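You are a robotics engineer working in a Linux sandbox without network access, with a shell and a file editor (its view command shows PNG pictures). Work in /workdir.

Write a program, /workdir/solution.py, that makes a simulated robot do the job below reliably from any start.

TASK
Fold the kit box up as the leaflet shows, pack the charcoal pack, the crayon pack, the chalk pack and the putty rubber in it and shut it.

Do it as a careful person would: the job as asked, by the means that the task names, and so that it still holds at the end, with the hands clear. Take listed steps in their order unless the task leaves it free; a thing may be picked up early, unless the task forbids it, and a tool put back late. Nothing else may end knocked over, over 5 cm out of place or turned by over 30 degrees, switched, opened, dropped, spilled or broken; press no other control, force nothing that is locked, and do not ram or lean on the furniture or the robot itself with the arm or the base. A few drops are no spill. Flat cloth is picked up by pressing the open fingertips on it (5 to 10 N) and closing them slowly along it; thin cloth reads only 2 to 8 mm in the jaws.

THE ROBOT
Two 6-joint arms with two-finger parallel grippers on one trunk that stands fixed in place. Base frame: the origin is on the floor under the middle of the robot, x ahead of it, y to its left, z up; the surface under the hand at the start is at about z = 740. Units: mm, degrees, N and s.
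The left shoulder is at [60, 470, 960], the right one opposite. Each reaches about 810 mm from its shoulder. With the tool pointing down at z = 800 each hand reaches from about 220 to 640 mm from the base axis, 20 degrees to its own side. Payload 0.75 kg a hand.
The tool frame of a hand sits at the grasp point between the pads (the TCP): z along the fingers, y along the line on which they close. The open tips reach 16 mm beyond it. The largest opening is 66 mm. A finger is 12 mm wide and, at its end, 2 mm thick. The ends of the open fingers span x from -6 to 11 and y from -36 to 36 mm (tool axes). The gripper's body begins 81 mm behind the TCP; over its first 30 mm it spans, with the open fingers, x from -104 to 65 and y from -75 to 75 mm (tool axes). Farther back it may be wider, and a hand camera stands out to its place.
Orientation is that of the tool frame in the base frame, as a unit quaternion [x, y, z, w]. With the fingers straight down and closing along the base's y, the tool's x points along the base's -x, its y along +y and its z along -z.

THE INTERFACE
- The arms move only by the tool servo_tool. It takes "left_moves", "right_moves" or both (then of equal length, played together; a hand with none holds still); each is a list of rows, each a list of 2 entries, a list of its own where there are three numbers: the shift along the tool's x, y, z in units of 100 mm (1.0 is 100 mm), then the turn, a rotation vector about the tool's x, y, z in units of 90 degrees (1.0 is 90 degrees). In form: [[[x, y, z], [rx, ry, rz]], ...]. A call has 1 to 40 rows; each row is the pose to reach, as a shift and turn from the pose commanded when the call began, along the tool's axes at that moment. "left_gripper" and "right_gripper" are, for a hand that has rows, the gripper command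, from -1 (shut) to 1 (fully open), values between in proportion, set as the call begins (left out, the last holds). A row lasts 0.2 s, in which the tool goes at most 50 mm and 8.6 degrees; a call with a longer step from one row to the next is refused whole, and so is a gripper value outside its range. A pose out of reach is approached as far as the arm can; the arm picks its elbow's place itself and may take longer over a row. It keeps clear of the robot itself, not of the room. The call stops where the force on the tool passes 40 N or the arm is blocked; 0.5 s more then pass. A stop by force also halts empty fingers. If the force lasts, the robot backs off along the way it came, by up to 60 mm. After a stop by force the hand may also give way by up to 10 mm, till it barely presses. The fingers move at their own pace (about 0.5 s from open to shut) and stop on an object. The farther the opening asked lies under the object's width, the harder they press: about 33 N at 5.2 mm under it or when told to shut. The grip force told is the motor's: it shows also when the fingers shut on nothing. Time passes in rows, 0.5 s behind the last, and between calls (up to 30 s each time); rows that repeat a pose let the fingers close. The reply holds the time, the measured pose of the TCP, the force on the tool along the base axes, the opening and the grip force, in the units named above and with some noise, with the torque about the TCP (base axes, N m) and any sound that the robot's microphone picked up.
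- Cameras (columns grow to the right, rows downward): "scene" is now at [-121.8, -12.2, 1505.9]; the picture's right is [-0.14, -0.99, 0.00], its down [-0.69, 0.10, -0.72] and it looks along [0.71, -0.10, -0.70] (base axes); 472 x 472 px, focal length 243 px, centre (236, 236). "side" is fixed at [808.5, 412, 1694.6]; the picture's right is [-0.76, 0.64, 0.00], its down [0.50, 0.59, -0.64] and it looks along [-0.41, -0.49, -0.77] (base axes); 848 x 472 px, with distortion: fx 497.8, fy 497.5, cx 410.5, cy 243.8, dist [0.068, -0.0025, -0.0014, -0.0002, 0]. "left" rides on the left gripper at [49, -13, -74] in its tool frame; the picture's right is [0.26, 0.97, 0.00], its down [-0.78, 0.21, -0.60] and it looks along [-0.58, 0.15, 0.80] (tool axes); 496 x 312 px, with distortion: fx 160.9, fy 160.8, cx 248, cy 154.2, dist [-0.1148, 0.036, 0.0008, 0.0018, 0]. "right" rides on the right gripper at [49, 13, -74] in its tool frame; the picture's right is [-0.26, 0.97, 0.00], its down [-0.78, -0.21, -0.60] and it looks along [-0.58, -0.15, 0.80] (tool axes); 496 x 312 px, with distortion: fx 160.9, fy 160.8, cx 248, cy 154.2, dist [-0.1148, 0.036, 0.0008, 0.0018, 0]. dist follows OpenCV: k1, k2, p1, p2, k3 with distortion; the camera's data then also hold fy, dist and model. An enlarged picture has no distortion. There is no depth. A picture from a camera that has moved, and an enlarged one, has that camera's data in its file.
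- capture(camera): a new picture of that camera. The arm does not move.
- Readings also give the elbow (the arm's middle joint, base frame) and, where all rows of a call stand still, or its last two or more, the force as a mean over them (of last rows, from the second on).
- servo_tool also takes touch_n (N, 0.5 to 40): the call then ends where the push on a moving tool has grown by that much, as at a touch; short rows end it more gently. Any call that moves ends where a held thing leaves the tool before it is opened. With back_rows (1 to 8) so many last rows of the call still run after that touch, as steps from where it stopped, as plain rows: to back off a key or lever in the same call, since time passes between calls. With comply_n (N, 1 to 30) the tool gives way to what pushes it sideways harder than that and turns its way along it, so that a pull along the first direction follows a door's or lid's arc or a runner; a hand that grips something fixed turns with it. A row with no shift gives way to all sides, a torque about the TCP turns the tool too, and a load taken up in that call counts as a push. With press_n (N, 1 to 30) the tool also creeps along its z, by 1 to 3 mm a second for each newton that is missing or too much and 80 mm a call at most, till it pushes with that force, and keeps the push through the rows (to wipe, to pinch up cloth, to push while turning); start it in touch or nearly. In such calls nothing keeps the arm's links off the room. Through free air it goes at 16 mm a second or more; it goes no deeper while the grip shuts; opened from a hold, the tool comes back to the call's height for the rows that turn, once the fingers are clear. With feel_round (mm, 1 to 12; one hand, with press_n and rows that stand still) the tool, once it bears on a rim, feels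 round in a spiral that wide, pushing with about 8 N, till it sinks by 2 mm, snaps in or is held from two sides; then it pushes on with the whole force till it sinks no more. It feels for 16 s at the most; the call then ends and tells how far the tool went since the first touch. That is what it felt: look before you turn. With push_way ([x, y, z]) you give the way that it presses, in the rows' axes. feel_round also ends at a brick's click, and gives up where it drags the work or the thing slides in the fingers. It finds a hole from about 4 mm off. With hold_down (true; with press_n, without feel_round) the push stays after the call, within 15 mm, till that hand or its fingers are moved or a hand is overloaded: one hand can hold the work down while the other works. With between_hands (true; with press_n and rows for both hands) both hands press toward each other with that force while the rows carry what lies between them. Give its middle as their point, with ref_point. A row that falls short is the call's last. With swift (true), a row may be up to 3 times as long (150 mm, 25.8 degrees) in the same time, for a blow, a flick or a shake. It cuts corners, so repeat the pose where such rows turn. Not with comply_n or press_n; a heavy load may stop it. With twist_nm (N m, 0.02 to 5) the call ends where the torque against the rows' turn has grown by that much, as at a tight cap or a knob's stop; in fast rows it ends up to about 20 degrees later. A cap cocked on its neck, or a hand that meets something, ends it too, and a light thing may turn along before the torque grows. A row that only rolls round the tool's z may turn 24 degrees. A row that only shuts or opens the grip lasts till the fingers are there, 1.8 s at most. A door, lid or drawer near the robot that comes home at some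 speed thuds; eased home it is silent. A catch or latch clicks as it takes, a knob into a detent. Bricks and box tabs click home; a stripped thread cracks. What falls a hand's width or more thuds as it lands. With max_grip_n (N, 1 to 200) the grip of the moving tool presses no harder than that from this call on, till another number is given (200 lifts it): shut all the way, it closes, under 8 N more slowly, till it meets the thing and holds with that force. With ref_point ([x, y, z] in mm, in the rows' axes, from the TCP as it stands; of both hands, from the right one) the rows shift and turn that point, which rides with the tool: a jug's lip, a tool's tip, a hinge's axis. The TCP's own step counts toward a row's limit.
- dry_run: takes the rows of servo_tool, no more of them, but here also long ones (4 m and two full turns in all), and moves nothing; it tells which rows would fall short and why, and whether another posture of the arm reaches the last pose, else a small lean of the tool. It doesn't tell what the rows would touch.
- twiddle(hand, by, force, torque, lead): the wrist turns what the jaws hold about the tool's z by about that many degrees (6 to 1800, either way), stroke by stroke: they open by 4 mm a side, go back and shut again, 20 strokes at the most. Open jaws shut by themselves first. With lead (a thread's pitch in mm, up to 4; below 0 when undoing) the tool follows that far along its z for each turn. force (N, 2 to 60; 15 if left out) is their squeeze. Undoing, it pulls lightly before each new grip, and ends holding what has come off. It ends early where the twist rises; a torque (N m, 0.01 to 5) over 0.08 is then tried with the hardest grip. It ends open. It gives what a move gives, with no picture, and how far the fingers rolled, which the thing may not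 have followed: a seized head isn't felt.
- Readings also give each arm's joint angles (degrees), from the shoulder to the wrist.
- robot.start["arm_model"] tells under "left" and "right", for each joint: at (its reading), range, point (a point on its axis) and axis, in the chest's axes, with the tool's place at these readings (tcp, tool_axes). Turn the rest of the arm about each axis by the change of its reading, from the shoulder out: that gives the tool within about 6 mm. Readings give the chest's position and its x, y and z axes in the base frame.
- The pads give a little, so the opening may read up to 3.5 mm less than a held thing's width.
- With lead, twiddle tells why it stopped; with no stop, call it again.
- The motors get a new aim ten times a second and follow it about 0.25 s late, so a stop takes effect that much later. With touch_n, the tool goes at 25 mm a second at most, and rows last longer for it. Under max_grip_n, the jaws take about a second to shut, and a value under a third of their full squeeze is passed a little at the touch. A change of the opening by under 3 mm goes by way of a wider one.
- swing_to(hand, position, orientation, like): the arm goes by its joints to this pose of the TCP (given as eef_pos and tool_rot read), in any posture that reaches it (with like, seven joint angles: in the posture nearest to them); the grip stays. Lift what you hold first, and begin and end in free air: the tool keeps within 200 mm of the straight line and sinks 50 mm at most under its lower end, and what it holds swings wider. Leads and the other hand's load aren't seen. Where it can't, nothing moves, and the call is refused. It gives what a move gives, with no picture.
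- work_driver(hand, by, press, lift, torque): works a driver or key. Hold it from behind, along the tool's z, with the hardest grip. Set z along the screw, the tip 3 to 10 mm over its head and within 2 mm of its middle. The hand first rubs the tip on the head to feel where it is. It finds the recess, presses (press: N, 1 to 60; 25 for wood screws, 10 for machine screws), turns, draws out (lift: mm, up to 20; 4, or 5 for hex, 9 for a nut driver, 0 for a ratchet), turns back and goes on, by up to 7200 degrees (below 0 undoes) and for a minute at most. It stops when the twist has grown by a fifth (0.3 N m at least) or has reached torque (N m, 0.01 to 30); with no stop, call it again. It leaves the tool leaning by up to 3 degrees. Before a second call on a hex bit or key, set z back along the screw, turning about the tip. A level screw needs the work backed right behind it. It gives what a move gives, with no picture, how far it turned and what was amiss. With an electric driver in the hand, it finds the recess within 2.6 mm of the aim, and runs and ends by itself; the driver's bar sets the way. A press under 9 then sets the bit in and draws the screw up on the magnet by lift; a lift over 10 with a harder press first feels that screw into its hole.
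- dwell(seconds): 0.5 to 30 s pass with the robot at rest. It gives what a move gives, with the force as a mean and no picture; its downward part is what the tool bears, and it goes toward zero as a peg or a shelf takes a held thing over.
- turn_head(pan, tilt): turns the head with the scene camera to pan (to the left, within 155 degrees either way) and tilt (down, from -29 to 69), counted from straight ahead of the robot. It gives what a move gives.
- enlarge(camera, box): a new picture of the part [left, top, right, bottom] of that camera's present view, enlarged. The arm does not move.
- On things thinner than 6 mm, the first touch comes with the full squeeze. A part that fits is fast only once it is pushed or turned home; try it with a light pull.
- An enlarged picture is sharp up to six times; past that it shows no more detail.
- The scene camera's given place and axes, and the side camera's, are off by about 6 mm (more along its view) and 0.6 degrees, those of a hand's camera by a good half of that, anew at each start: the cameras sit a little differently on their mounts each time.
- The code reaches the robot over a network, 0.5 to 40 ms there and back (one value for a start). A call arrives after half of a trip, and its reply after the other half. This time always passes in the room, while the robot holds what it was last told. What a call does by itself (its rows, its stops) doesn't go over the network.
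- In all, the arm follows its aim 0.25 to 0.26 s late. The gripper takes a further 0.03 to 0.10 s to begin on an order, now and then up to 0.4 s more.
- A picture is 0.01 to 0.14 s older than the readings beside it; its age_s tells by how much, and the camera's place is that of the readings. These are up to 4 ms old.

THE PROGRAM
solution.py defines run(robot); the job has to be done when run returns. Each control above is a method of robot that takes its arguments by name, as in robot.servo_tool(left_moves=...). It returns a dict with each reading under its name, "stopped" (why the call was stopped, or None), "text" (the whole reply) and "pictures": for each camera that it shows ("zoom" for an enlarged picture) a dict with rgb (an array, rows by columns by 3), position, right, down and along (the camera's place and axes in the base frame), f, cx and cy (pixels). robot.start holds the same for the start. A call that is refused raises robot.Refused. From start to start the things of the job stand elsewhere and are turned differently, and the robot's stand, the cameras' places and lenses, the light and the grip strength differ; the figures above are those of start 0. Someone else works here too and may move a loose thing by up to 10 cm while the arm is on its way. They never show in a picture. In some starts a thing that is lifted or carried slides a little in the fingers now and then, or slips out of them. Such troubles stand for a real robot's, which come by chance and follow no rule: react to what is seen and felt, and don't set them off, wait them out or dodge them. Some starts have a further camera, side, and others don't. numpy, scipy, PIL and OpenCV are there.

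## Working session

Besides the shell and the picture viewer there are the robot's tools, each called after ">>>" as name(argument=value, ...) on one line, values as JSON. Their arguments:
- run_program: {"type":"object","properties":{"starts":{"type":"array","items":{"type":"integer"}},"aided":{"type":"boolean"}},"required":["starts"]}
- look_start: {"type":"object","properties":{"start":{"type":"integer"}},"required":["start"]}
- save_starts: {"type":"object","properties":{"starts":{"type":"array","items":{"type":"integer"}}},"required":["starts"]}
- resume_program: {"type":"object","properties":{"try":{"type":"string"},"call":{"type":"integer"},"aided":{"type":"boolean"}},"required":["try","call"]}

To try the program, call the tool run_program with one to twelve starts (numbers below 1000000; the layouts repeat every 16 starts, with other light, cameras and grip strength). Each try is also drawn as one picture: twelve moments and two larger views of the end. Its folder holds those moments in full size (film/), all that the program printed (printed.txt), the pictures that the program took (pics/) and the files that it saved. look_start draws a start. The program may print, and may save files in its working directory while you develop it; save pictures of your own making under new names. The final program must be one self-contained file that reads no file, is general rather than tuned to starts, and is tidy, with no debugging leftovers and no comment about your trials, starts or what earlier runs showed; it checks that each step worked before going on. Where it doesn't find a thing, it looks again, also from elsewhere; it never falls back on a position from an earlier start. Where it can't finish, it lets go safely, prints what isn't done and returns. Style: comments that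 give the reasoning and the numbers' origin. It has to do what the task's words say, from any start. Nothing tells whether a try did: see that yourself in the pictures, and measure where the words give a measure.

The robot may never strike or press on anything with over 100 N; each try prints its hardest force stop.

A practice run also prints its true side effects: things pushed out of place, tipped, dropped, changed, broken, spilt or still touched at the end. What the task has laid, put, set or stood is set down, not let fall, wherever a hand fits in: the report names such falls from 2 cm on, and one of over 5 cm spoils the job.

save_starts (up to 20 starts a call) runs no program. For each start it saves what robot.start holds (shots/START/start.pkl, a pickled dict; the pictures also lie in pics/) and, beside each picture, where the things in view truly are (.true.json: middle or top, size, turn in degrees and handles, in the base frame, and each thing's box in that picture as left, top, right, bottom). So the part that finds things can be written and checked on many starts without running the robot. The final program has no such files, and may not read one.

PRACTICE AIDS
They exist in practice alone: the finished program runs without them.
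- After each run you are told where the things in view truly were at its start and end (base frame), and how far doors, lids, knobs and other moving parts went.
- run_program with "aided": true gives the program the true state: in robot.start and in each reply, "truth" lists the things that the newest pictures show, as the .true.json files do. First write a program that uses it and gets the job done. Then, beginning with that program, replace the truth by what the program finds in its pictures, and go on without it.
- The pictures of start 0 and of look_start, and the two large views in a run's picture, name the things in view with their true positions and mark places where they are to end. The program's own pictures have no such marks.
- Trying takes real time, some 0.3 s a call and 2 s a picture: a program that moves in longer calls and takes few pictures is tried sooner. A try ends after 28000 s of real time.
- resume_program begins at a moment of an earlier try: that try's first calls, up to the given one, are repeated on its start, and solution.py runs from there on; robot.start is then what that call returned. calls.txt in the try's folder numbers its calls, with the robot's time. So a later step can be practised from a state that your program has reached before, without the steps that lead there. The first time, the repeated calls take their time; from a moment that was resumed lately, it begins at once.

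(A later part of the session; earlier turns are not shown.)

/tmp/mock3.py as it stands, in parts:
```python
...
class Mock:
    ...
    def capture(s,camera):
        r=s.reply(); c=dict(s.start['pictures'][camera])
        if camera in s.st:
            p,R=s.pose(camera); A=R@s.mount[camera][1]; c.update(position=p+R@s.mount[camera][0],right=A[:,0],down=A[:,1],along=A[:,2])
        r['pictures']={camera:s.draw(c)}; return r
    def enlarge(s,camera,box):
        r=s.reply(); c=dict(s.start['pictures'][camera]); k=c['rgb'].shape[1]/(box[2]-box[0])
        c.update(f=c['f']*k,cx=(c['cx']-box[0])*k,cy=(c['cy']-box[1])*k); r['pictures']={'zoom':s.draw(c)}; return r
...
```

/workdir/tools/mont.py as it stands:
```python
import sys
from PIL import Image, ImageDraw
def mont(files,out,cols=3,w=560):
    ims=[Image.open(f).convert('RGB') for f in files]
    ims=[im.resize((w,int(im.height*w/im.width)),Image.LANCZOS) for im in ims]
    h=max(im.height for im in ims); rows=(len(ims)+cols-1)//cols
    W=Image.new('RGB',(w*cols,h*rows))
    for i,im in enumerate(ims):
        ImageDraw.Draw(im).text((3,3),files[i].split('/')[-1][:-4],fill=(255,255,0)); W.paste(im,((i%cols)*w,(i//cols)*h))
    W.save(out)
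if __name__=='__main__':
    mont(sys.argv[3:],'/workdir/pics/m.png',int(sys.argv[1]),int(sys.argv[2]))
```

```bash
cd /workdir && cat src/b_card.py tools/dev.py tools/x1.py tools/build.sh; cat runs/082_start494/printed.txt
```

```text
# ---------------------------------------------------------------------------------------------------- the blank
# Box axes: the origin lies on the table under the middle of the base, v runs toward the lid, u across.
# The outlines were measured on pictures of the flat blank.
HALF = 1.5                                           # half the card's thickness


def mirrored(outline):
    return [(-u, v) for u, v in outline[::-1]]


def both_halves(outline):
    return outline + mirrored(outline)


SIDE = [(96.5, -98.5), (149.6, -98.5), (149.6, 98.5), (96.5, 98.5)]
BACK_EAR = [(100.2, 98.2), (147.9, 98.2), (147.9, 138.2), (137.9, 157.9), (100.2, 157.9)]
FRONT_EAR = [(u, -v) for u, v in BACK_EAR[::-1]]
WING = [(91.9, 160), (102, 162.1), (110.3, 168.2), (119.4, 178.1), (127.7, 191.3), (137, 208.7), (137, 323.5),
        (91.9, 340.5)]
# name: (panel that it hangs on, a point of its crease, way from the crease to its free edge, outline)
PANELS = {
    'base': (None, None, None, both_halves([(96.5, -101.5), (96.5, 101.5)])),
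    'side+': ('base', (96.5, 0), (1, 0), SIDE),
    'side-': ('base', (-96.5, 0), (-1, 0), mirrored(SIDE)),
    'front ear+': ('side+', (124, -98.2), (0, -1), FRONT_EAR),
    'front ear-': ('side-', (-124, -98.2), (0, -1), mirrored(FRONT_EAR)),
    'back ear+': ('side+', (124, 98.2), (0, 1), BACK_EAR),
    'back ear-': ('side-', (-124, 98.2), (0, 1), mirrored(BACK_EAR)),
    'front': ('base', (0, -101.5), (0, -1), both_halves([(97.9, -154.6), (97.9, -101.5)])),
    'top': ('front', (0, -154.6), (0, -1), both_halves([(93.7, -161.4), (93.7, -154.6)])),
    'inner': ('top', (0, -161.4), (0, -1), both_halves(
        [(34.6, -213), (36.8, -216), (68.4, -216), (70.3, -213), (90.5, -213), (93.7, -161.4)])),
    'back': ('base', (0, 101.5), (0, 1), both_halves([(96.5, 101.5), (96.5, 154.6)])),
    'lid': ('back', (0, 154.6), (0, 1), both_halves([(91.9, 154.6), (91.9, 347.6)])),
    'wing+': ('lid', (91.9, 266), (1, 0), WING),
    'wing-': ('lid', (-91.9, 266), (-1, 0), mirrored(WING)),
    'flap': ('lid', (0, 347.6), (0, 1), both_halves([(86.5, 347.6), (75.5, 392.6)])),
}
NAMES = list(PANELS)
CREASES = NAMES[1:]


def edge_points():
    """Points every 5 mm round all panels: their panel's number, flat position and outward direction."""
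    found = []
    for i, (_, _, _, outline) in enumerate(PANELS.values()):
        corners = np.array(outline, float)
        for a, b in zip(corners, np.roll(corners, -1, 0)):
            count, along = int(np.linalg.norm(b - a) / 5), unit(b - a)
            found += [[i, *(a + (b - a) * (j + .5) / count), 0, along[1], -along[0], 0] for j in range(count)]
    found = np.array(found)
    return found[:, 0].astype(int), found[:, 1:4], found[:, 4:]


def half_planes(outline):
    """Outward directions and distances of the sides of an outline's hull, repeated to make eight of them."""
    hull = cv2.convexHull(np.float32(outline))[:, 0].astype(float)
    along = np.roll(hull, -1, 0) - hull
    outward = np.c_[along[:, 1], -along[:, 0]] / np.linalg.norm(along, axis=1)[:, None]
    return np.resize(outward, (8, 2)).T, np.resize(np.sum(outward * hull, 1), (1, 8))


def hangs_on(name, crease):
    return name is not None and (name == crease or hangs_on(PANELS[name][0], crease))


EDGE_PANEL, EDGE_POINT, EDGE_OUTWARD = edge_points()
ALONG = np.abs(EDGE_OUTWARD[:, 0]) > .7              # the points on edges that run along the blank
OUTWARD, LIMIT = (np.array(part) for part in zip(*(half_planes(panel[3]) for panel in PANELS.values())))
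MOVED_BY = np.array([[hangs_on(name, crease) for crease in CREASES] for name in NAMES])


class Box:
    """The blank at some place with its creases at some angles (0 flat, 90 as in the shut box)."""

    def __init__(self, x, y, yaw, angles):
        self.origin, self.yaw, self.axes = np.array([x, y, TABLE]), yaw, about_z(yaw)
        self.angles = {name: angles.get(name, 0.) for name in CREASES}
        # For each panel, rotation and shift from flat box coordinates to the base frame.
        self.frames = {'base': (self.axes, self.origin + HALF * UP)}
        for name in CREASES:
            parent, point, (du, dv), _ = PANELS[name]
            fold, point = turn(np.array([dv, -du, 0]) * self.angles[name]), np.r_[point, 0.]
            R, t = self.frames[parent]
            self.frames[name] = R @ fold, t + R @ (point - fold @ point)
        self.turns, self.shifts = (np.array(part) for part in zip(*self.frames.values()))

    def but(self, angles):
        return Box(*self.origin[:2], self.yaw, {**self.angles, **angles})

    def toward(self, goal, share):
        """The box as it is, slid by a share of the way to another place."""
        return Box(*(self.origin + share * (goal.origin - self.origin))[:2],
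                   self.yaw + share * wrap(goal.yaw - self.yaw), self.angles)

    def at(self, u, v, z=0.):
        return self.origin + self.axes @ [u, v, z]

    def way(self, u, v, z=0.):
        return self.axes @ [u, v, z]

    def local(self, point):
        return (point - self.origin) @ self.axes

    def on(self, name, u, v, z=0.):
        """Where the point of a panel now is that lies at (u, v), z over the card's middle, in the flat blank."""
        R, t = self.frames[name]
        return t + R @ [u, v, z]

    def crease(self, name):
        """A point of the crease, the way in which the panel runs when flat, and the way in which it folds."""
        parent, point, way, _ = PANELS[name]
        R = self.frames[parent][0]
        return self.on(parent, *point), R @ np.r_[way, 0.], R[:, 2]

    def edges(self):
        """The edge points with their outward directions and their panels' normals."""
        R, t = self.turns[EDGE_PANEL], self.shifts[EDGE_PANEL]
        return np.einsum('nij,nj->ni', R, EDGE_POINT) + t, np.einsum('nij,nj->ni', R, EDGE_OUTWARD), R[:, :, 2]

    def first_hit(self, eye, rays):
        """For each ray, the multiple of its length at which it first meets a panel (infinite if it meets none)."""
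        start, ways = (eye - self.shifts[:, None]) @ self.turns, rays @ self.turns
        far = -start[..., 2] / np.where(np.abs(ways[..., 2]) < 1e-9, 1e-9, ways[..., 2])
        inside = np.all((start[..., :2] + far[..., None] * ways[..., :2]) @ OUTWARD < LIMIT, 2)
        return np.min(np.where(inside & (far > 0), far, np.inf), 0)

    def gaps(self, spheres):
        """Gaps between the panels (rows) and spheres (columns)."""
        flat = (spheres[0] - self.shifts[:, None]) @ self.turns
        beside = np.maximum(np.max(flat[..., :2] @ OUTWARD - LIMIT, 2), 0)
        return np.hypot(beside, flat[..., 2]) - spheres[1] - HALF


# ---------------------------------------------------------------------------------------------------- the packs
PACKS = {'charcoal pack': (135, 36, 18), 'crayon pack': (98, 52, 17), 'chalk pack': (86, 44, 20),
         'putty rubber': (46, 40, 18)}


class Pack:
    """A pack that lies flat, with the middle of its underside at a point and its long side along yaw."""

    def __init__(self, name, origin, yaw):
        self.name, self.size = name, np.array(PACKS[name], float)
        self.origin, self.yaw, self.axes = np.array(origin, float), yaw, about_z(yaw)

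    def at(self, shares):
        """Points given in shares of length and width (from the middle) and of height."""
        return self.origin + (np.array(shares) * self.size) @ self.axes.T

    def corners(self):
        return self.at(list(product((-.5, .5), (-.5, .5), (0, 1))))

    def spheres(self):
        """Spheres as high as the pack, all round its rim."""
        inside = .5 - self.size[2] / 2 / self.size[:2]
        centres = self.at(list(product(np.linspace(-1, 1, 7) * inside[0], (-inside[1], inside[1]), [.5])))
        return centres, np.full(len(centres), self.size[2] / 2)

    def gaps(self, spheres):
        beyond = np.abs((spheres[0] - self.at([0, 0, .5])) @ self.axes) - self.size / 2
        return np.linalg.norm(np.maximum(beyond, 0), axis=1) - spheres[1]
# ---- development only
import pickle, time, os, sys, glob, traceback
np.set_printoptions(precision=1, suppress=True, linewidth=200)
TRUE_NAMES = {'side+': 'right side', 'side-': 'left side', 'front ear+': 'right front ear', 'front ear-': 'left front ear',
              'back ear+': 'right back ear', 'back ear-': 'left back ear', 'front': 'front wall', 'top': 'wall top',
              'inner': 'inner wall', 'back': 'back wall', 'lid': 'lid', 'wing+': 'right lid wing', 'wing-': 'left lid wing', 'flap': 'lid flap'}
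FIX = False
PEEK = False


def enc(o):
    if isinstance(o, (Pose, Load)): return ('@nt', type(o).__name__, [enc(x) for x in o])
    if isinstance(o, Hand): return ('@o', 'Hand', enc({k: v for k, v in o.__dict__.items() if k != 'known'}))
    if isinstance(o, View): return ('@o', 'View', enc({k: v for k, v in o.__dict__.items() if k not in ('rgb', 'colours', 'source')}))
    if isinstance(o, Estimate): return ('@o', 'Estimate', dict(state=o.state, cov=o.cov, built=(None, None), locked=o.locked))
    if isinstance(o, (Pack, Box)): return ('@o', type(o).__name__, o.__dict__)
    if type(o) is dict: return {k: enc(v) for k, v in o.items()}
    if type(o) in (list, tuple): return type(o)(enc(v) for v in o)
    return o


def dec(o):
    if type(o) is tuple and len(o) == 3 and isinstance(o[0], str) and o[0] == '@nt': return globals()[o[1]](*[dec(x) for x in o[2]])
    if type(o) is tuple and len(o) == 3 and isinstance(o[0], str) and o[0] == '@o' and o[1] == 'Estimate' and 'locked' not in o[2]: o[2]['locked'] = []
    if type(o) is tuple and len(o) == 3 and isinstance(o[0], str) and o[0] == '@o':
        c = globals()[o[1]]; x = c.__new__(c); x.__dict__.update(dec(o[2])); return x
    if type(o) is dict: return {k: dec(v) for k, v in o.items()}
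    if type(o) in (list, tuple): return type(o)(dec(v) for v in o)
    return o


def pack_view(v):
    return (v.camera, dict({k: x for k, x in v.source.items() if k != 'rgb'}, png=cv2.imencode('.png', v.source['rgb'])[1]), v.joints, v.spheres, v.tint)


def unpack_view(r):
    return View(r[0], dict(r[1], rgb=cv2.imdecode(r[1]['png'], 1)), r[2], r[3], r[4])


class Dev(Job):
    def __init__(s, robot, resume=None):
        s.n = 0; s.truth = {}; s.t = 0; s.marks = {}; s.side = None; s.grasp = {}
        super().__init__(robot) if not resume else None
        if resume:
            run, mark = resume
            d = pickle.load(open(f'/workdir/runs/{run}/marks.pkl', 'rb'))
            s.marks = {k: v for k, v in d.items() if k <= mark}
            s.__dict__.update(dec(pickle.loads(d[mark]))); s.robot = robot; s.n = mark; s.step = None
            for h in s.hands: h.known = s.known
        else:
            s.heed(robot.start)
            c = robot.start.get('pictures', {}).get('side')
            if c: s.side = dict({k: np.array(v) for k, v in c.items() if k != 'rgb'}, shape=c['rgb'].shape[:2])
        s.t0 = time.time()

    def mark(s, text=''):
        s.marks[s.n] = pickle.dumps(enc({k: v for k, v in s.__dict__.items() if k not in ('robot', 'marks', 't0', 'step')}))
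        pickle.dump(s.marks, open('marks.pkl', 'wb'))
        print(f'== {s.n} t={s.t:.0f} real={time.time()-s.t0:.0f} {text}')

    def heed(s, r):
        s.t = r.get('t', s.t); s.grasp = {k: r.get(k + '_grasp_force', s.grasp.get(k)) for k in ('left', 'right')}
        for t in r.get('truth') or []: s.truth[t['name']] = dict(t, n=s.n)
        extra = [l for l in r['text'].split('\n') if not l.startswith(('t:', 'left_', 'right_', 'chest', 'head', 'stops so')) and 'joints allow' not in l and l.strip()]
        if extra and s.n and not r.get('pictures') and not r.get('stopped'): print('TEXT', s.n, extra)
        if r.get('stopped'): print('STOP', s.n, r['stopped'], [f.name + ':%d' % f.lineno for f in traceback.extract_stack()[-7:-2]])

    def call(s, control, **kw):
        s.n += 1
        try: r = super().call(control, **kw)
        except Trouble as e:
            print('REFUSED', s.n, control, str(e)[:150]); raise
        s.heed(r); return r

    def view_of(s, camera, picture):
        v = super().view_of(camera, picture); v.n = s.n; v.source = picture; return v

    def record(s, kind, views, **more):
        pickle.dump(dict(n=s.n, truth=dict(s.truth), views=[pack_view(v) for v in views], first=views[0].n, **more), open(f'{kind}{s.n:04d}.pkl', 'wb'))

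    def update(s, views, reaches, guesses=None):
        before = s.known.state.copy(), s.known.cov.copy()
        ok = super().update(views, reaches, guesses)
        s.record('look', views, state=before[0], cov=before[1], reaches=reaches, guesses=guesses, after=s.known.state.copy(), ok=ok)
        s.compare('look' if ok else 'LOOK FAILED', views[0].n - 1, ok); return ok

    def true_angle(s, name):
        t = s.truth.get('kit box ' + TRUE_NAMES[name]); return t and (t['now'], t['n'])

    def compare(s, text, since=0, ok=True):
        b = s.known.box; t = s.truth.get('kit box'); out = f'[{s.n}] {text} {b.origin[:2].round()} {b.yaw:.0f}'
        if t:
            out += f" err {(b.origin - t['centre'])[:2]} {wrap(b.yaw - t['yaw']):.1f}" + (f" TILT {t['tilt']}" if t['tilt'] else '')
        last = s.__dict__.setdefault('last_angles', {})
        for k in CREASES:
            a = s.true_angle(k); a = a[0] if a and a[1] >= since else None; e = b.angles[k]
            if a is None:
                if abs(e - last.get(k, 0)) > 2.5: out += f' | {k} {e:.0f}/?'; last[k] = e
            elif abs(e - a) > 3 or abs(a - last.get(k, 0)) > 2:
                out += f' | {k} {e:.0f}/{a:.0f}'; last[k] = a
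                if FIX and ok and abs(e - a) > (3 if abs(a) < 12 and 'ear' not in k else 7): s.known.set_crease(k, a, 2); out += ' FIX'
        print(out)

    def confirm(s, hand):
        fit, got = s.known.fit, []
        def spy(views, *a):
            r = fit(views, *a); got.append((views, r)); return r
        s.known.fit = spy
        try: super().confirm(hand)
        except Trouble:
            s.record('confirm', got[0][0], state=s.known.state.copy(), cov=s.known.cov.copy()); raise
        finally:
            del s.known.fit
            if got:
                state, _, wanted, fitting = got[0][1]
                moved = np.linalg.norm(box_of(state).edges()[0] - s.known.box.edges()[0], axis=1).max()
                print(f'[{s.n}] confirm {moved:.1f}', *['%d/%d' % (f[fitting].sum(), f[wanted].sum()) for f in (ALONG, ~ALONG)])

    def pack_error(s, p):
        t = s.truth.get(p.name)
        return f"{p.name[:4]} {p.origin[:2].round()}" + (f" err {(p.origin - t['centre'])[:2]} {wrap(p.yaw - t['yaw'], 180):.0f} z {t['centre'][2]} tilt {t['tilt']}" + ('' if t['n'] > s.n - 3 else ' old') if t else '')

    def measure(s, hand, pack):
        try:
            found = super().measure(hand, pack); print(f'[{s.n}] measure', s.pack_error(found)); return found
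        except Trouble:
            print(f'[{s.n}] MEASURE FAILED', s.pack_error(pack)); raise
        finally:
            s.record('pack', [s.last_view[hand.name]], state=s.known.state.copy(), pack=enc(pack))

    def calibrate(s):
        super().calibrate()
        print('table', s.table, 'leaflet', s.leaflet and (s.leaflet[0][:2], s.leaflet[1][:2] * 57), *[s.pack_error(p) for p in s.packs.values()], sep='\n  ')

    def drag(s, goal):
        print(f'drag to {goal.origin[:2]} {goal.yaw:.0f}'); super().drag(goal)

    def take(s, steps):
        s.mark(', '.join(step.name for step in steps)); return super().take(steps)

    def withdraw(s):
        print(f'[{s.n}] withdraw'); s.peek(s.known.box.at(0, 50), 260); super().withdraw()

    def peek(s, point, half=90):
        c = s.side
        try:
            if c is None: return s.close_up(np.array([point - half, point + half]))
            d = point - c['position']; z = d @ c['along']; u = c['cx'] + c['f'] * (d @ c['right']) / z; v = c['cy'] + c['f'] * (d @ c['down']) / z
            k = c['f'] * half / z; H, W = c['shape']
            s.call('enlarge', camera='side', box=[int(max(0, u - k * W / H)), int(max(0, v - k)), int(min(W, u + k * W / H)), int(min(H, v + k))])
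        except Trouble: pass

    def trace(s, hand, text, name=None, picture=False):
        b = s.known.box; now = hand.now; extra = ''
        if picture or PEEK:
            s.peek(now.p)
            for k in ([name] if isinstance(name, str) else name or []):
                a = s.true_angle(k); extra += f' {k}={a[0]:.{1 if k in FRONT else 0}f}' if a and a[1] == s.n else ''
            t = s.truth.get('kit box')
            if t and t['n'] == s.n and t['tilt']: extra += f" tilt {t['tilt']}"
        print(f'[{s.n}] {hand.name[0]} {text}: e', ((now.p - hand.aim.p) @ b.axes).round(), 'F', (hand.force @ b.axes).round(), f'w {hand.width:.1f} g {s.grasp[hand.name]:.0f}' + extra)


def quiet(f):
    """keeps the reply short: the print-out goes to a file"""
    def run(robot):
        out = sys.stdout; sys.stdout = open('trace.txt', 'w', buffering=1)
        try: f(robot)
        except BaseException:
            tb = traceback.format_exc(); print(tb); sys.stdout = out; print(tb[-100:])
        sys.stdout = out
    return run
FIX = False
LIMIT_S = 2700

class Test(Dev):
    def advance(s):
        return s.t < LIMIT_S and s.tries['shut the lid'] < 4 and super().advance()

    def count_packs(s):
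        super().count_packs()
        t = s.truth.get('kit box')
        if t:
            tb = Box(*t['centre'][:2], t['yaw'], {})
            for n in PACKS:
                u, v, _ = tb.local(Pack(n, np.r_[s.truth[n]['centre'][:2], 743], s.truth[n]['yaw']).corners()).T
                print('  ', n[:4], 'u%.0f..%.0f v%.0f..%.0f' % (u.min(), u.max(), v.min(), v.max()), n in s.stowed, end='')
            print()

    def low_way(s, hand, goal):
        way = super().low_way(hand, goal); print('low way', *[int(p.p[2] - hand.load.taken.p[2]) for p in way]); return way

    def tuck_lid(s, front, corner, first):
        if s.pick % 3 == 0 and not s.tries['ex abort']:
            s.tries['ex abort'] = 1; print('ABORTING SHUT')
            return super().tuck_lid(front, lambda lid, *a: corner(min(lid, 77 + (s.pick % 4) * 2), *a), first)
        super().tuck_lid(front, corner, first)

@quiet
def run(robot):
    d = Test(robot)
    d.pick = int(abs(sum(robot.start['left_eef_pos']) + sum(robot.start['right_eef_pos'])) * 10) % 24
    print('pick', d.pick)
    d.work(); d.mark('end')
#!/bin/bash
# with arguments: development build; without: the clean program
cd /workdir; F="src/a_geom.py src/b_card.py src/c_see.py src/c2_find.py src/d_move.py src/d2_look.py $(ls src/[e-z]_*.py)"
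if [ $# -gt 0 ]; then cat $F "$@" > solution.py; else cat $F | grep -v 'self\.trace(\|self\.mark(' > solution.py; fi
python -m py_compile solution.py
move the charcoal pack: the pack is not in the left hand
between steps: there is no place where the hands can shut the lid
between steps: there is no place where the hands can shut the lid
between steps: there is no place where the hands can shut the lid
between steps: there is no place where the hands can shut the lid
between steps: there is no place where the hands can shut the lid
between steps: there is no place where the hands can shut the lid
between steps: there is no place where the hands can shut the lid
between steps: there is no place where the hands can shut the lid
between steps: there is no place where the hands can shut the lid
between steps: there is no place where the hands can shut the lid
Not done: shut the lid, and what comes after that.
```

```bash
cd /workdir && cat > solution.py <<'EOF'
def run(robot):
    r = robot.capture(camera='scene')
    for t in r.get('truth') or []:
        if 'now' in t: print(t['name'][8:], round(t['now'], 1), end=' | ')
        elif 'leaflet' not in t['name']: print('\n', t['name'], t.get('centre'), t.get('yaw'))
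EOF
grep -n "" runs/082_start494/calls.txt | sed -n '1,3p' | cut -c1-200; grep -c "" runs/082_start494/calls.txt; grep -n "turn_head" runs/082_start494/calls.txt | cut -c1-60
```

```text
1:1 3.0 s servo_tool
2:2 3.8 s swing_to
3:3 6.7 s servo_tool
971
5:5 8.5 s turn_head
34:34 68.9 s turn_head
55:55 103.1 s turn_head
114:114 225.0 s turn_head
135:135 266.2 s turn_head
159:159 311.8 s turn_head
181:181 372.0 s turn_head
199:199 415.7 s turn_head
220:220 460.6 s turn_head
242:242 522.3 s turn_head
261:261 563.9 s turn_head
279:279 600.8 s turn_head
301:301 653.7 s turn_head
323:323 701.1 s turn_head
345:345 752.3 s turn_head
363:363 793.1 s turn_head
385:385 839.6 s turn_head
402:402 880.0 s turn_head
423:423 918.1 s turn_head
443:443 961.7 s turn_head
471:471 1030.3 s turn_head
487:487 1058.9 s turn_head
508:508 1097.3 s turn_head
530:530 1145.3 s turn_head
551:551 1188.9 s turn_head
572:572 1225.7 s turn_head
594:594 1274.7 s turn_head
615:615 1315.9 s turn_head
637:637 1363.1 s turn_head
655:655 1403.3 s turn_head
717:717 1516.5 s turn_head
739:739 1565.5 s turn_head
756:756 1599.2 s turn_head
777:777 1650.8 s turn_head
810:810 1726.3 s turn_head
823:823 1776.8 s turn_head
839:839 1831.2 s turn_head
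853:853 1883.7 s turn_head
868:868 1936.7 s turn_head
882:882 1988.2 s turn_head
898:898 2041.4 s turn_head
916:916 2096.5 s turn_head
930:930 2147.9 s turn_head
947:947 2202.6 s turn_head
963:963 2255.0 s turn_head
```

>>> resume_program(try="082_start494", call=657, aided=true)

```text
start 494: the program ran to its end; ended at 1404 s after 1 calls; force stops 0; side effects: none; picture: runs/083_start494/film.png
truly, at the start (base frame, mm): kit box middle [289.0, 89.0, 741.0], turned -172.0 degrees; charcoal pack middle [420.0, 333.0, 749.0], turned 113.0 degrees; kit box inside top [290.0, 87.0, 743.0], turned -172.0 degrees; crayon pack middle [588.0, 266.0, 748.0], turned 69.0 degrees; chalk pack middle [471.0, -418.0, 750.0], turned -138.0 degrees; putty rubber middle [308.0, -384.0, 749.0], turned 37.0 degrees; kit box left front ear middle [393.0, 232.0, 741.0], turned to -0.0 degrees (shut 90.0, open 0.0); kit box left side middle [411.0, 106.0, 741.0], turned to 0.0 degrees (shut 90.0, open 0.0); kit box lid middle [325.0, -160.0, 741.0], turned to 0.0 degrees (shut 90.0, open 0.0); kit box left lid wing middle [437.0, -148.0, 741.0], turned to 0.0 degrees (shut 90.0, open 0.0); kit box front wall middle [271.0, 216.0, 741.0], turned to -0.0 degrees (shut 90.0, open 0.0); kit box lid flap middle [341.0, -277.0, 741.0], turned to 0.0 degrees (shut 90.0, open 0.0); kit box wall top middle [267.0, 245.0, 741.0], turned to -0.0 degrees (shut 90.0, open 0.0); kit box inner wall middle [263.0, 274.0, 741.0], turned to 0.0 degrees (shut 90.0, open 0.0); kit box right lid wing middle [213.0, -179.0, 741.0], turned to 0.0 degrees (shut 90.0, open 0.0); kit box back wall middle [307.0, -38.0, 741.0], turned to -0.0 degrees (shut 90.0, open 0.0)
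truly, at the end (base frame, mm): kit box middle [412.0, 33.0, 742.0], turned 178.0 degrees; charcoal pack middle [407.0, 460.0, 749.0], turned 179.0 degrees; kit box inside top [411.0, 31.0, 743.0], turned 178.0 degrees; crayon pack middle [555.0, 416.0, 748.0], turned 90.0 degrees; chalk pack middle [471.0, -418.0, 750.0], turned -138.0 degrees; putty rubber middle [370.0, -439.0, 749.0], turned 90.0 degrees; kit box lid flap middle [399.0, -319.0, 763.0], turned to 78.9 degrees (shut 90.0, open 0.0); kit box right lid wing middle [312.0, -219.0, 762.0], turned to 96.1 degrees (shut 90.0, open 0.0); kit box lid middle [402.0, -218.0, 741.0], turned to 0.0 degrees (shut 90.0, open 0.0)
truly, parts that move: kit box left front ear turns from 90 (shut) to 0 (open) degrees: -0 at the start, -73.8 to 148.3 on the way, 89.6 at the end; kit box left side turns from 90 (shut) to 0 (open) degrees: 0 at the start, 0 to 159.5 on the way, 90 at the end; kit box lid turns from 90 (shut) to 0 (open) degrees: 0 at the start, -0.2 to 0.4 on the way, 0 at the end; kit box left lid wing turns from 90 (shut) to 0 (open) degrees: 0 at the start, 0 to 172 on the way, 102.2 at the end; kit box front wall turns from 90 (shut) to 0 (open) degrees: -0 at the start, -1.1 to 90.5 on the way, 89.5 at the end; kit box lid flap turns from 90 (shut) to 0 (open) degrees: 0 at the start, 0 to 134.9 on the way, 78.9 at the end; kit box wall top turns from 90 (shut) to 0 (open) degrees: -0 at the start, -0 to 97.8 on the way, 91.6 at the end; kit box inner wall turns from 90 (shut) to 0 (open) degrees: 0 at the start, 0 to 111.4 on the way, 87.7 at the end

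 kit box [412.0, 33.0, 742.0] 178.0

 charcoal pack [407.0, 460.0, 749.0] 179.0

 kit box inside None 178.0

 crayon pack [555.0, 416.0, 748.0] 90.0

 chalk pack [471.0, -418.0, 750.0] -138.0

 putty rubber [370.0, -439.0, 749.0] 90.0
lid flap 78.9 | right lid wing 96.1 | lid 0.0 |
```

```bash
cd /workdir && sed -n '655,660p' runs/082_start494/calls.txt | cut -c1-200; cat > solution.py <<'EOF'
def run(robot):
    for box in ([170, 190, 300, 320], [200, 210, 290, 300]):
        r = robot.enlarge(camera='scene', box=box)
        for t in r.get('truth') or []:
            if 'now' in t: print(t['name'][8:], round(t['now'], 1), end=' | ')
        print()
EOF
cat src/c_see.py
```

```text
655 1403.3 s turn_head
656 1403.3 s capture
657 1404.1 s enlarge
658 1408.4 s servo_tool
659 1408.4 s capture
660 1411.7 s servo_tool


# ---------------------------------------------------------------------------------------------------- seeing
# One vector holds all that is estimated from pictures.  For each arm: six joint zeros, then shift and turn of its
# camera on the gripper.  Then shift and turn of the scene camera, x, y and yaw of the box, and its crease angles.
ARM_AT = {'left': 0, 'right': 12}
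SCENE_AT, BOX_AT, CREASE_AT = 24, 30, 33
# Spreads to begin with, from the errors that the interface names; the wrist's zeros are the least sure.
SPREAD = np.r_[[1.2, 1.2, 1.2, 3, 2, 3, 4, 4, 4, .2, .2, .2] * 2, [5] * 3, [.5] * 3, 10, 10, 3, [.3] * len(CREASES)]
FLEX = np.array([0, 0, .4, 0, 0, 0])                 # what the links bend, as a share of the joints' sag
# Warmth, greenness and lightness (see View) less those of the card; so taken they hardly change with light and camera.
COLOURS = {'card': (0, 0, -.15), 'table': (-.38, -.01, -.3), 'paper': (-.2, -.01, .3),
           'charcoal pack': (-.24, -.01, -.8), 'crayon pack': (.12, -.15, -.25), 'chalk pack': (-.25, .12, -.4),
           'putty rubber': (.2, .07, -.1)}
KINDS = list(COLOURS)
TABLE_WARMTH = COLOURS['table'][0]


def true_joints(side, q, zero):
    return q + zero + FLEX * joint_load(side, q)[0]


def sample(image, uv):
    grid = np.float32(np.clip(uv, -9, 9999).reshape(len(uv), -1, 2))
    return cv2.remap(image, grid[..., 0], grid[..., 1], cv2.INTER_LINEAR).reshape(uv.shape[:-1] + image.shape[2:])


class View:
    """A picture, freed of distortion, with its camera as the robot tells it."""

    def __init__(self, camera, picture, joints, spheres, tint=None):
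        self.camera, self.joints, self.spheres = camera, joints, spheres
        self.rgb, self.f = picture['rgb'], picture['f']
        self.centre = np.array([picture['cx'], picture['cy']]) - .5
        if 'dist' in picture:
            lens = np.array([[self.f, 0, self.centre[0]], [0, picture['fy'], self.centre[1]], [0, 0, 1]])
            border = np.array([60, 30])              # straightening a wide lens spreads the picture
            self.centre = self.centre + border
            plain = np.array([[self.f, 0, self.centre[0]], [0, self.f, self.centre[1]], [0, 0, 1]])
            size = tuple(int(n) for n in np.array(self.rgb.shape[1::-1]) + 2 * border)
            maps = cv2.initUndistortRectifyMap(lens, np.array(picture['dist'], float), None, plain, size, cv2.CV_32FC1)
            self.rgb = cv2.remap(self.rgb, *maps, cv2.INTER_LINEAR)
        self.size = np.array(self.rgb.shape[1::-1])
        left, _, right = np.linalg.svd(np.column_stack([picture['right'], picture['down'], picture['along']]))
        self.told = np.array(picture['position'], float), left @ right
        smooth = cv2.GaussianBlur(np.float32(self.rgb), (0, 0), .6)
        red, green, blue = cv2.split(smooth)
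        colours = np.dstack([(red - blue) / (red + blue + 16), (2 * green - red - blue) / (2 * green + red + blue + 32),
                             np.log(smooth.mean(2) + 8)])
        # The colour cast differs between cameras.  Unless it is known, the card's colour is taken from the warm part
        # of the table's middle, or else a usual one.
        if tint is None:
            middle = np.array(list(product(range(230, 570, 8), range(-400, 400, 8), [TABLE])))
            spots = sample(colours, self.pixels(self.told, middle))
            warm = spots[spots[:, 0] > .13]
            tint = np.median(warm, 0) if len(warm) > 30 else np.array([.27, .01, 4.95])
        self.tint, self.colours = tint, np.float32(colours - tint)

    def pose(self, state):
        """The camera's true place and axes according to a state."""
        eye, axes = self.told
        if self.camera == 'scene':
            return eye + state[SCENE_AT:SCENE_AT + 3], turn(state[SCENE_AT + 3:SCENE_AT + 6]) @ axes
        arm, side = state[ARM_AT[self.camera]:][:12], 1 if self.camera == 'left' else -1
        p0, R0 = arm_chain(side, self.joints)[:2]
        p, R = arm_chain(side, true_joints(side, self.joints, arm[:6]))[:2]
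        return p + R @ ((eye - p0) @ R0 + arm[6:9]), R @ turn(arm[9:]) @ R0.T @ axes

    def moved(self, joints, spheres):
        """This hand camera's view as it would be from other joint readings, for planning (with the old picture)."""
        side, view = 1 if self.camera == 'left' else -1, copy(self)
        (p0, R0), (p, R) = arm_chain(side, self.joints)[:2], arm_chain(side, joints)[:2]
        view.joints, view.spheres = joints, spheres
        view.told = p + R @ R0.T @ (self.told[0] - p0), R @ R0.T @ self.told[1]
        return view

    def unknowns(self):
        """The places in the state on which this camera's pose depends."""
        if self.camera == 'scene':
            return range(SCENE_AT, BOX_AT)
        return range(ARM_AT[self.camera], ARM_AT[self.camera] + 12)

    def pixels(self, pose, points):
        seen = (points - pose[0]) @ pose[1]
        return self.centre + self.f * seen[..., :2] / np.maximum(seen[..., 2:], 1e-3)

    def rays(self, pose, pixels):
        """Rays through pixels, scaled to a depth of 1 mm."""
        return np.c_[(pixels - self.centre) / self.f, np.ones(len(pixels))] @ pose[1].T

    def kinds(self, pixels):
        """For each pixel the number of the nearest colour, or -1 where it is black or outside the picture."""
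        colours = sample(self.colours, pixels)
        # Shadows change the lightness far more than the rest.
        nearest = np.argmin(np.sum(((colours[..., None, :] - list(COLOURS.values())) / [.05, .035, .35]) ** 2, -1), -1)
        inside = np.all((pixels >= 0) & (pixels <= self.size - 1), -1)
        return np.where(inside & (colours[..., 2] > -2.5), nearest, -1)

    def hidden(self, pose, points):
        """Which points the arms may hide, or the plate that carries them."""
        centres, radii = self.spheres[0] - pose[0], self.spheres[1]
        apart = np.linalg.norm(centres, axis=1)
        sight = points - pose[0]
        far = np.linalg.norm(sight, axis=1)[:, None]
        along = sight @ centres.T / far
        over_plate = points[:, 0] - sight[:, 0] * (PLATE[1] - points[:, 2]) / np.maximum(-sight[:, 2], 1) < PLATE[0] + 4
        return over_plate | np.any(
            (apart > 1.3 * radii) & (along > 0) & (along < far) & (apart ** 2 - along ** 2 < radii ** 2), 1)


def box_of(state):
    return Box(*state[BOX_AT:CREASE_AT], dict(zip(CREASES, state[CREASE_AT:])))


class Outline:
    """The box's edge points that a view should show against the table, each with the line of pixels across it."""

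    def __init__(self, view, pose, box):
        points, outward, normal = box.edges()
        depth = (points - pose[0]) @ pose[1][:, 2]
        middle = view.pixels(pose, points)
        along = view.pixels(pose, points + np.cross(normal, outward)) - middle
        across = np.c_[along[:, 1], -along[:, 0]] / np.maximum(np.linalg.norm(along, axis=1), 1e-6)[:, None]
        across *= np.sign(np.sum(across * (view.pixels(pose, points + outward) - middle), 1) + 1e-9)[:, None]
        # Of the card's two faces, the one that lies farther out in the picture makes the outline.
        thick = np.sum(across * (view.pixels(pose, points + HALF * normal) - middle), 1)
        face = np.where(thick > 0, HALF, -HALF)
        pixel = middle + np.abs(thick)[:, None] * across
        keep = np.nonzero((depth > 25) & np.all((pixel > 3) & (pixel < view.size - 4), 1)
                          & ~view.hidden(pose, points))[0]
        step = np.clip(5 * view.f / depth[keep], 3, 8)[:, None] * across[keep]
        own, near, far = (box.first_hit(pose[0], view.rays(pose, p)) - depth[keep]
                          for p in (middle[keep] - .3 * step, pixel[keep] + .4 * step, pixel[keep] + step))
        free = (own > -12) & np.isinf(near) & np.isinf(far)
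        self.index = i = keep[free]
        self.face, self.pixel, self.across, self.found = face[i], pixel[i], across[i], pixel[i]

    def evidence(self, view, offsets):
        """How much the picture looks like the edge at each of these half-pixel offsets across it."""
        steps = np.arange(offsets[0] - 4, offsets[-1] + 4.1, .5)
        line = self.pixel[:, None] + steps[None, :, None] * self.across[:, None]
        warmth, _, light = np.moveaxis(sample(view.colours, line), 2, 0)
        k = np.arange(len(offsets)) + 8

        def mean(profile, first, last):
            total = np.c_[np.zeros(len(profile)), np.cumsum(profile, 1)]
            return (total[:, k + last + 1] - total[:, k + first]) / (last - first + 1)

        # Card inside and blue table outside.  The robot is grey; so is the table in a glare, but far lighter.
        bluest = TABLE_WARMTH * np.interp(mean(light, 3, 8), (-1, -.5), (.82, .62))
        fits = (mean(warmth, -8, -3) > -.14) & (mean(warmth, 3, 8) < bluest) & (mean(light, 3, 8) > -1.8)
        return np.where(fits, (mean(warmth, 1, 3) - mean(warmth, -3, -1)) / TABLE_WARMTH, 0)

    def match(self, view, reach):
        """Looks for each edge point within reach pixels, and keeps those that are found."""
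        self.wanted = self.index
        if not len(self.index):
            return
        offsets = np.arange(-reach, reach + .1, .5)
        score = self.evidence(view, offsets)
        best = np.argmax(score * (1 - .4 * (offsets / reach) ** 2), 1)
        rows, j = np.arange(len(best)), np.clip(best, 1, len(offsets) - 2)
        a, b, c = score[rows, j - 1], score[rows, j], score[rows, j + 1]
        shift = offsets[j] + .5 * np.clip(.5 * (a - c) / np.minimum(a - 2 * b + c, -1e-6), -1, 1)
        good = (j == best) & (b > .12)
        self.found = self.pixel + shift[:, None] * self.across
        self.keep(good)

    def keep(self, which):
        self.index, self.face, self.across, self.found = (
            values[which] for values in (self.index, self.face, self.across, self.found))


def equations(view, outline, state, scale):
    """Normal equations for the state from one view, and the misses in pixels.  Misses beyond scale count little."""
    pose, box = view.pose(state), box_of(state)
    points, _, normal = box.edges()
    points = points[outline.index] + outline.face[:, None] * normal[outline.index]
    miss = np.sum(outline.across * (view.pixels(pose, points) - outline.found), 1)
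    seen = (points - pose[0]) @ pose[1]
    # Change of the miss per mm that the point moves.
    slope = (np.c_[outline.across, -np.sum(outline.across * seen[:, :2], 1) / seen[:, 2]]
             * (view.f / seen[:, 2:])) @ pose[1].T
    by_camera = -np.c_[slope, np.radians(np.cross(points - pose[0], slope))]
    J = np.zeros((len(miss), len(state)))
    for i in view.unknowns():
        moved = view.pose(state + .01 * (np.arange(len(state)) == i))
        J[:, i] = by_camera @ np.r_[moved[0] - pose[0], turn_of(moved[1] @ pose[1].T)] / .01
    J[:, BOX_AT:CREASE_AT] = np.c_[slope[:, :2], np.radians(np.cross(points - box.origin, slope)[:, 2])]
    for i, name in enumerate(CREASES):
        point, out, up = box.crease(name)
        J[:, CREASE_AT + i] = (np.radians(np.cross(points - point, slope) @ np.cross(out, up))
                               * MOVED_BY[EDGE_PANEL[outline.index], i])
    weight = 1 / (1 + (miss / scale) ** 2) ** 2 / (1.5 * scale) ** 2
    # Each picture has a small pose error of its own (play in the joints), which no number of edge points averages out.
    own = np.array([.3] * 3 + [.02] * 3 if view.camera == 'scene' else [.7] * 3 + [.15] * 3)
    shared = J.T @ (weight[:, None] * by_camera)
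    takes = shared @ np.linalg.inv(by_camera.T @ (weight[:, None] * by_camera) + np.diag(own ** -2))
    return (J.T @ (weight[:, None] * J) - takes @ shared.T,
            J.T @ (weight * miss) - takes @ (by_camera.T @ (weight * miss)), miss)


class Estimate:
    """The state with its covariance; each look at the box corrects both (an iterated Kalman update)."""

    def __init__(self):
        self.state, self.cov = np.zeros(len(SPREAD)), np.diag(SPREAD ** 2)
        self.locked = []                 # the creases that the tabs hold at a right angle
        self.built = None, None

    @property
    def box(self):
        if not np.array_equal(self.built[0], self.state):
            self.built = self.state.copy(), box_of(self.state)
        return self.built[1]

    def suppose(self, index, value, spread):
        """Forgets what was known of one unknown."""
        self.cov[index], self.cov[:, index] = 0, 0
        self.state[index], self.cov[index, index] = value, spread ** 2

    def place_box(self, x, y, yaw, spread=10.):
        for i, (value, s) in enumerate(((x, spread), (y, spread), (yaw, spread / 3))):
            self.suppose(BOX_AT + i, value, s)

    def set_crease(self, name, angle, spread=10.):
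        self.suppose(CREASE_AT + CREASES.index(name), angle, spread)

    def loosen(self, creases, spread):
        """Adds to the doubt about those of the creases that can still move."""
        for i, name in enumerate(CREASES, CREASE_AT):
            self.cov[i, i] += spread ** 2 * (name in creases and name not in self.locked)

    def promise(self, view):
        """The information that a view is expected to give."""
        return equations(view, Outline(view, view.pose(self.state), self.box), self.state, 1.5)[0]

    def fit(self, views, reaches, first=None):
        """State and covariance that fit the views, and the numbers of the edge points wanted and of those that fit."""
        state, known = (self.state if first is None else first).copy(), np.linalg.inv(self.cov)
        for reach in reaches:
            outlines = [Outline(view, view.pose(state), box_of(state)) for view in views]
            for view, outline in zip(views, outlines):
                outline.match(view, reach)
            for scale in (max(reach / 2.5, 1), max(reach / 5, .8)):
                parts = [equations(view, outline, state, scale) for view, outline in zip(views, outlines)]
                information = known + sum(part[0] for part in parts)
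                state -= np.linalg.solve(information, known @ (state - self.state) + sum(part[1] for part in parts))
        return (state, np.linalg.inv(information), np.concatenate([outline.wanted for outline in outlines]),
                np.concatenate([outline.index[np.abs(part[2]) < 1.8] for outline, part in zip(outlines, parts)]))

    def scan(self, views, state, guesses, leaflet):
        """Tries the doubtful creases at all angles, and the guesses for several at once, against the box's silhouette.

        The edge fit only finds what is near the estimate; this finds a fold that has not turned out as meant.
        """
        shadows, spread = [Silhouette(view, view.pose(state), leaflet) for view in views], np.sqrt(np.diag(self.cov))

        def worth(trial):
            off = (trial - self.state)[CREASE_AT:] / np.maximum(spread[CREASE_AT:], 2)
            box = box_of(trial)
            return sum(shadow.cover(box) for shadow in shadows) - 25 * np.sum(np.log(1 + off ** 2))

        def changed(angles):
            trial = state.copy()
            trial[[CREASE_AT + CREASES.index(name) for name in angles]] = list(angles.values())
            return trial

        # A crease that has only been moved within its play is not tried at all angles.
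        doubtful, lost = ([name for name, s in zip(CREASES, spread[CREASE_AT:]) if s > least] for least in (3, 5.5))
        state = max([state] + [changed(guess) for guess in guesses], key=worth)
        for name in lost:
            state = max([state] + [changed({name: angle}) for angle in range(-48 * ('ear' in name), 125, 6)], key=worth)
        for step, name in product((6, 6, 3, 3), doubtful):
            angle = state[CREASE_AT + CREASES.index(name)]
            state = max([state, changed({name: angle - step}), changed({name: angle + step})], key=worth)
        return state


class Silhouette:
    """A view as votes: card speaks for the box being in front of a pixel, table and leaflet against it."""

    def __init__(self, view, pose, leaflet):
        self.view, self.pose = view, pose
        pixels = np.dstack(np.meshgrid(*(np.arange(0., n, 2) for n in view.size)))
        kinds, rays = view.kinds(pixels), view.rays(pose, pixels.reshape(-1, 2))
        points = pose[0] + rays * ((TABLE + 30 - pose[0][2]) / np.minimum(rays[:, 2:], -.05))
        self.votes = np.float32(kinds == 0) - np.float32(kinds == 1)
        # The leaflet's drawings have the colour of card.  Its paper outweighs them; elsewhere that is card in a glare.
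        if leaflet:
            self.votes[(kinds == 2) & ((points - leaflet[0]) @ leaflet[1] > 0).reshape(kinds.shape)] = -1
        self.votes[view.hidden(pose, points).reshape(kinds.shape)] = 0

    def cover(self, box):
        """The sum of the votes, in pixels, that the box would cover."""
        points, _, normal = box.edges()
        shape = np.zeros(self.votes.shape, np.uint8)
        ahead = (points - self.pose[0]) @ self.pose[1][:, 2] > 15
        for face in (HALF, -HALF):
            pixels = np.int32(self.view.pixels(self.pose, (points + face * normal)[ahead]) * 8)
            for outline in np.split(pixels, np.nonzero(np.diff(EDGE_PANEL[ahead]))[0] + 1):
                if len(outline) > 2:
                    cv2.fillConvexPoly(shape, cv2.convexHull(outline), 1, shift=4)
        return 4 * cv2.sumElems(self.votes * shape)[0]
```

>>> resume_program(try="082_start494", call=657, aided=true)

```text
start 494: the program ran to its end; ended at 1404 s after 2 calls; force stops 0; side effects: none; picture: runs/084_start494/film.png
truly, at the start (base frame, mm): kit box middle [289.0, 89.0, 741.0], turned -172.0 degrees; charcoal pack middle [420.0, 333.0, 749.0], turned 113.0 degrees; kit box inside top [290.0, 87.0, 743.0], turned -172.0 degrees; crayon pack middle [588.0, 266.0, 748.0], turned 69.0 degrees; chalk pack middle [471.0, -418.0, 750.0], turned -138.0 degrees; putty rubber middle [308.0, -384.0, 749.0], turned 37.0 degrees; kit box left front ear middle [393.0, 232.0, 741.0], turned to -0.0 degrees (shut 90.0, open 0.0); kit box left side middle [411.0, 106.0, 741.0], turned to 0.0 degrees (shut 90.0, open 0.0); kit box lid middle [325.0, -160.0, 741.0], turned to 0.0 degrees (shut 90.0, open 0.0); kit box left lid wing middle [437.0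, -148.0, 741.0], turned to 0.0 degrees (shut 90.0, open 0.0); kit box front wall middle [271.0, 216.0, 741.0], turned to -0.0 degrees (shut 90.0, open 0.0); kit box lid flap middle [341.0, -277.0, 741.0], turned to 0.0 degrees (shut 90.0, open 0.0); kit box wall top middle [267.0, 245.0, 741.0], turned to -0.0 degrees (shut 90.0, open 0.0); kit box inner wall middle [263.0, 274.0, 741.0], turned to 0.0 degrees (shut 90.0, open 0.0); kit box right lid wing middle [213.0, -179.0, 741.0], turned to 0.0 degrees (shut 90.0, open 0.0); kit box back wall middle [307.0, -38.0, 741.0], turned to -0.0 degrees (shut 90.0, open 0.0)
truly, at the end (base frame, mm): kit box middle [412.0, 33.0, 742.0], turned 178.0 degrees; charcoal pack middle [407.0, 460.0, 749.0], turned 179.0 degrees; kit box inside top [411.0, 31.0, 743.0], turned 178.0 degrees; crayon pack middle [555.0, 416.0, 748.0], turned 90.0 degrees; chalk pack middle [471.0, -418.0, 750.0], turned -138.0 degrees; putty rubber middle [370.0, -439.0, 749.0], turned 90.0 degrees; kit box lid flap middle [399.0, -319.0, 763.0], turned to 78.9 degrees (shut 90.0, open 0.0); kit box right lid wing middle [312.0, -219.0, 762.0], turned to 96.1 degrees (shut 90.0, open 0.0); kit box lid middle [402.0, -218.0, 741.0], turned to 0.0 degrees (shut 90.0, open 0.0)
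truly, parts that move: kit box left front ear turns from 90 (shut) to 0 (open) degrees: -0 at the start, -0 to -0 on the way, -0 at the end; kit box left side turns from 90 (shut) to 0 (open) degrees: 0 at the start, 0 to 0 on the way, 0 at the end; kit box lid turns from 90 (shut) to 0 (open) degrees: 0 at the start, 0 to 0 on the way, 0 at the end; kit box left lid wing turns from 90 (shut) to 0 (open) degrees: 0 at the start, 0 to 0 on the way, 0 at the end; kit box front wall turns from 90 (shut) to 0 (open) degrees: -0 at the start, -0 to -0 on the way, -0 at the end; kit box lid flap turns from 90 (shut) to 0 (open) degrees: 0 at the start, 0 to 78.9 on the way, 78.9 at the end; kit box wall top turns from 90 (shut) to 0 (open) degrees: -0 at the start, -0 to -0 on the way, -0 at the end; kit box inner wall turns from 90 (shut) to 0 (open) degrees: 0 at the start, 0 to 0 on the way, 0 at the end
lid flap 78.9 | right lid wing 96.1 | lid 0.0 | 
lid flap 78.9 | right lid wing 96.1 | lid 0.0 |
```

```bash
cd /workdir && cp old/solution_082.py solution.py && ls runs/082_start494/pics | grep zoom | sort -n | tail -42 | tr '\n' ' '; cd runs/082_start494/pics; python /workdir/tools/mont.py 3 620 657_zoom.png 719_zoom.png 741_zoom.png 758_zoom.png 779_zoom.png 812_zoom.png
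```

```text
689_zoom.json 689_zoom.png 700_zoom.json 700_zoom.png 763_zoom.json 763_zoom.png 770_zoom.json 770_zoom.png 785_zoom.json 785_zoom.png 791_zoom.json 791_zoom.png 802_zoom.json 802_zoom.png 809_zoom.json 809_zoom.png 823_zoom.json 823_zoom.png 830_zoom.json 830_zoom.png 856_zoom.json 856_zoom.png 869_zoom.json 869_zoom.png 885_zoom.json 885_zoom.png 899_zoom.json 899_zoom.png 914_zoom.json 914_zoom.png 928_zoom.json 928_zoom.png 944_zoom.json 944_zoom.png 962_zoom.json 962_zoom.png 976_zoom.json 976_zoom.png 993_zoom.json 993_zoom.png 1009_zoom.json 1009_zoom.png Traceback (most recent call last):
  File "/workdir/tools/mont.py", line 12, in <module>
    mont(sys.argv[3:],'/workdir/pics/m.png',int(sys.argv[1]),int(sys.argv[2]))
    ~~~~^^^^^^^^^^^^^^^^^^^^^^^^^^^^^^^^^^^^^^^^^^^^^^^^^^^^^^^^^^^^^^^^^^^^^^
  File "/workdir/tools/mont.py", line 4, in mont
    ims=[Image.open(f).convert('RGB') for f in files]
         ~~~~~~~~~~^^^
    fp = builtins.open(filename, "rb")
FileNotFoundError: [Errno 2] No such file or directory: '657_zoom.png'
```

View /workdir/pics/m.png

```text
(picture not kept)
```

```bash
cd /workdir/runs/082_start494/pics; python /workdir/tools/mont.py 3 620 689_zoom.png 763_zoom.png 785_zoom.png 802_zoom.png 823_zoom.png 856_zoom.png
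```

```text
(no output)
```

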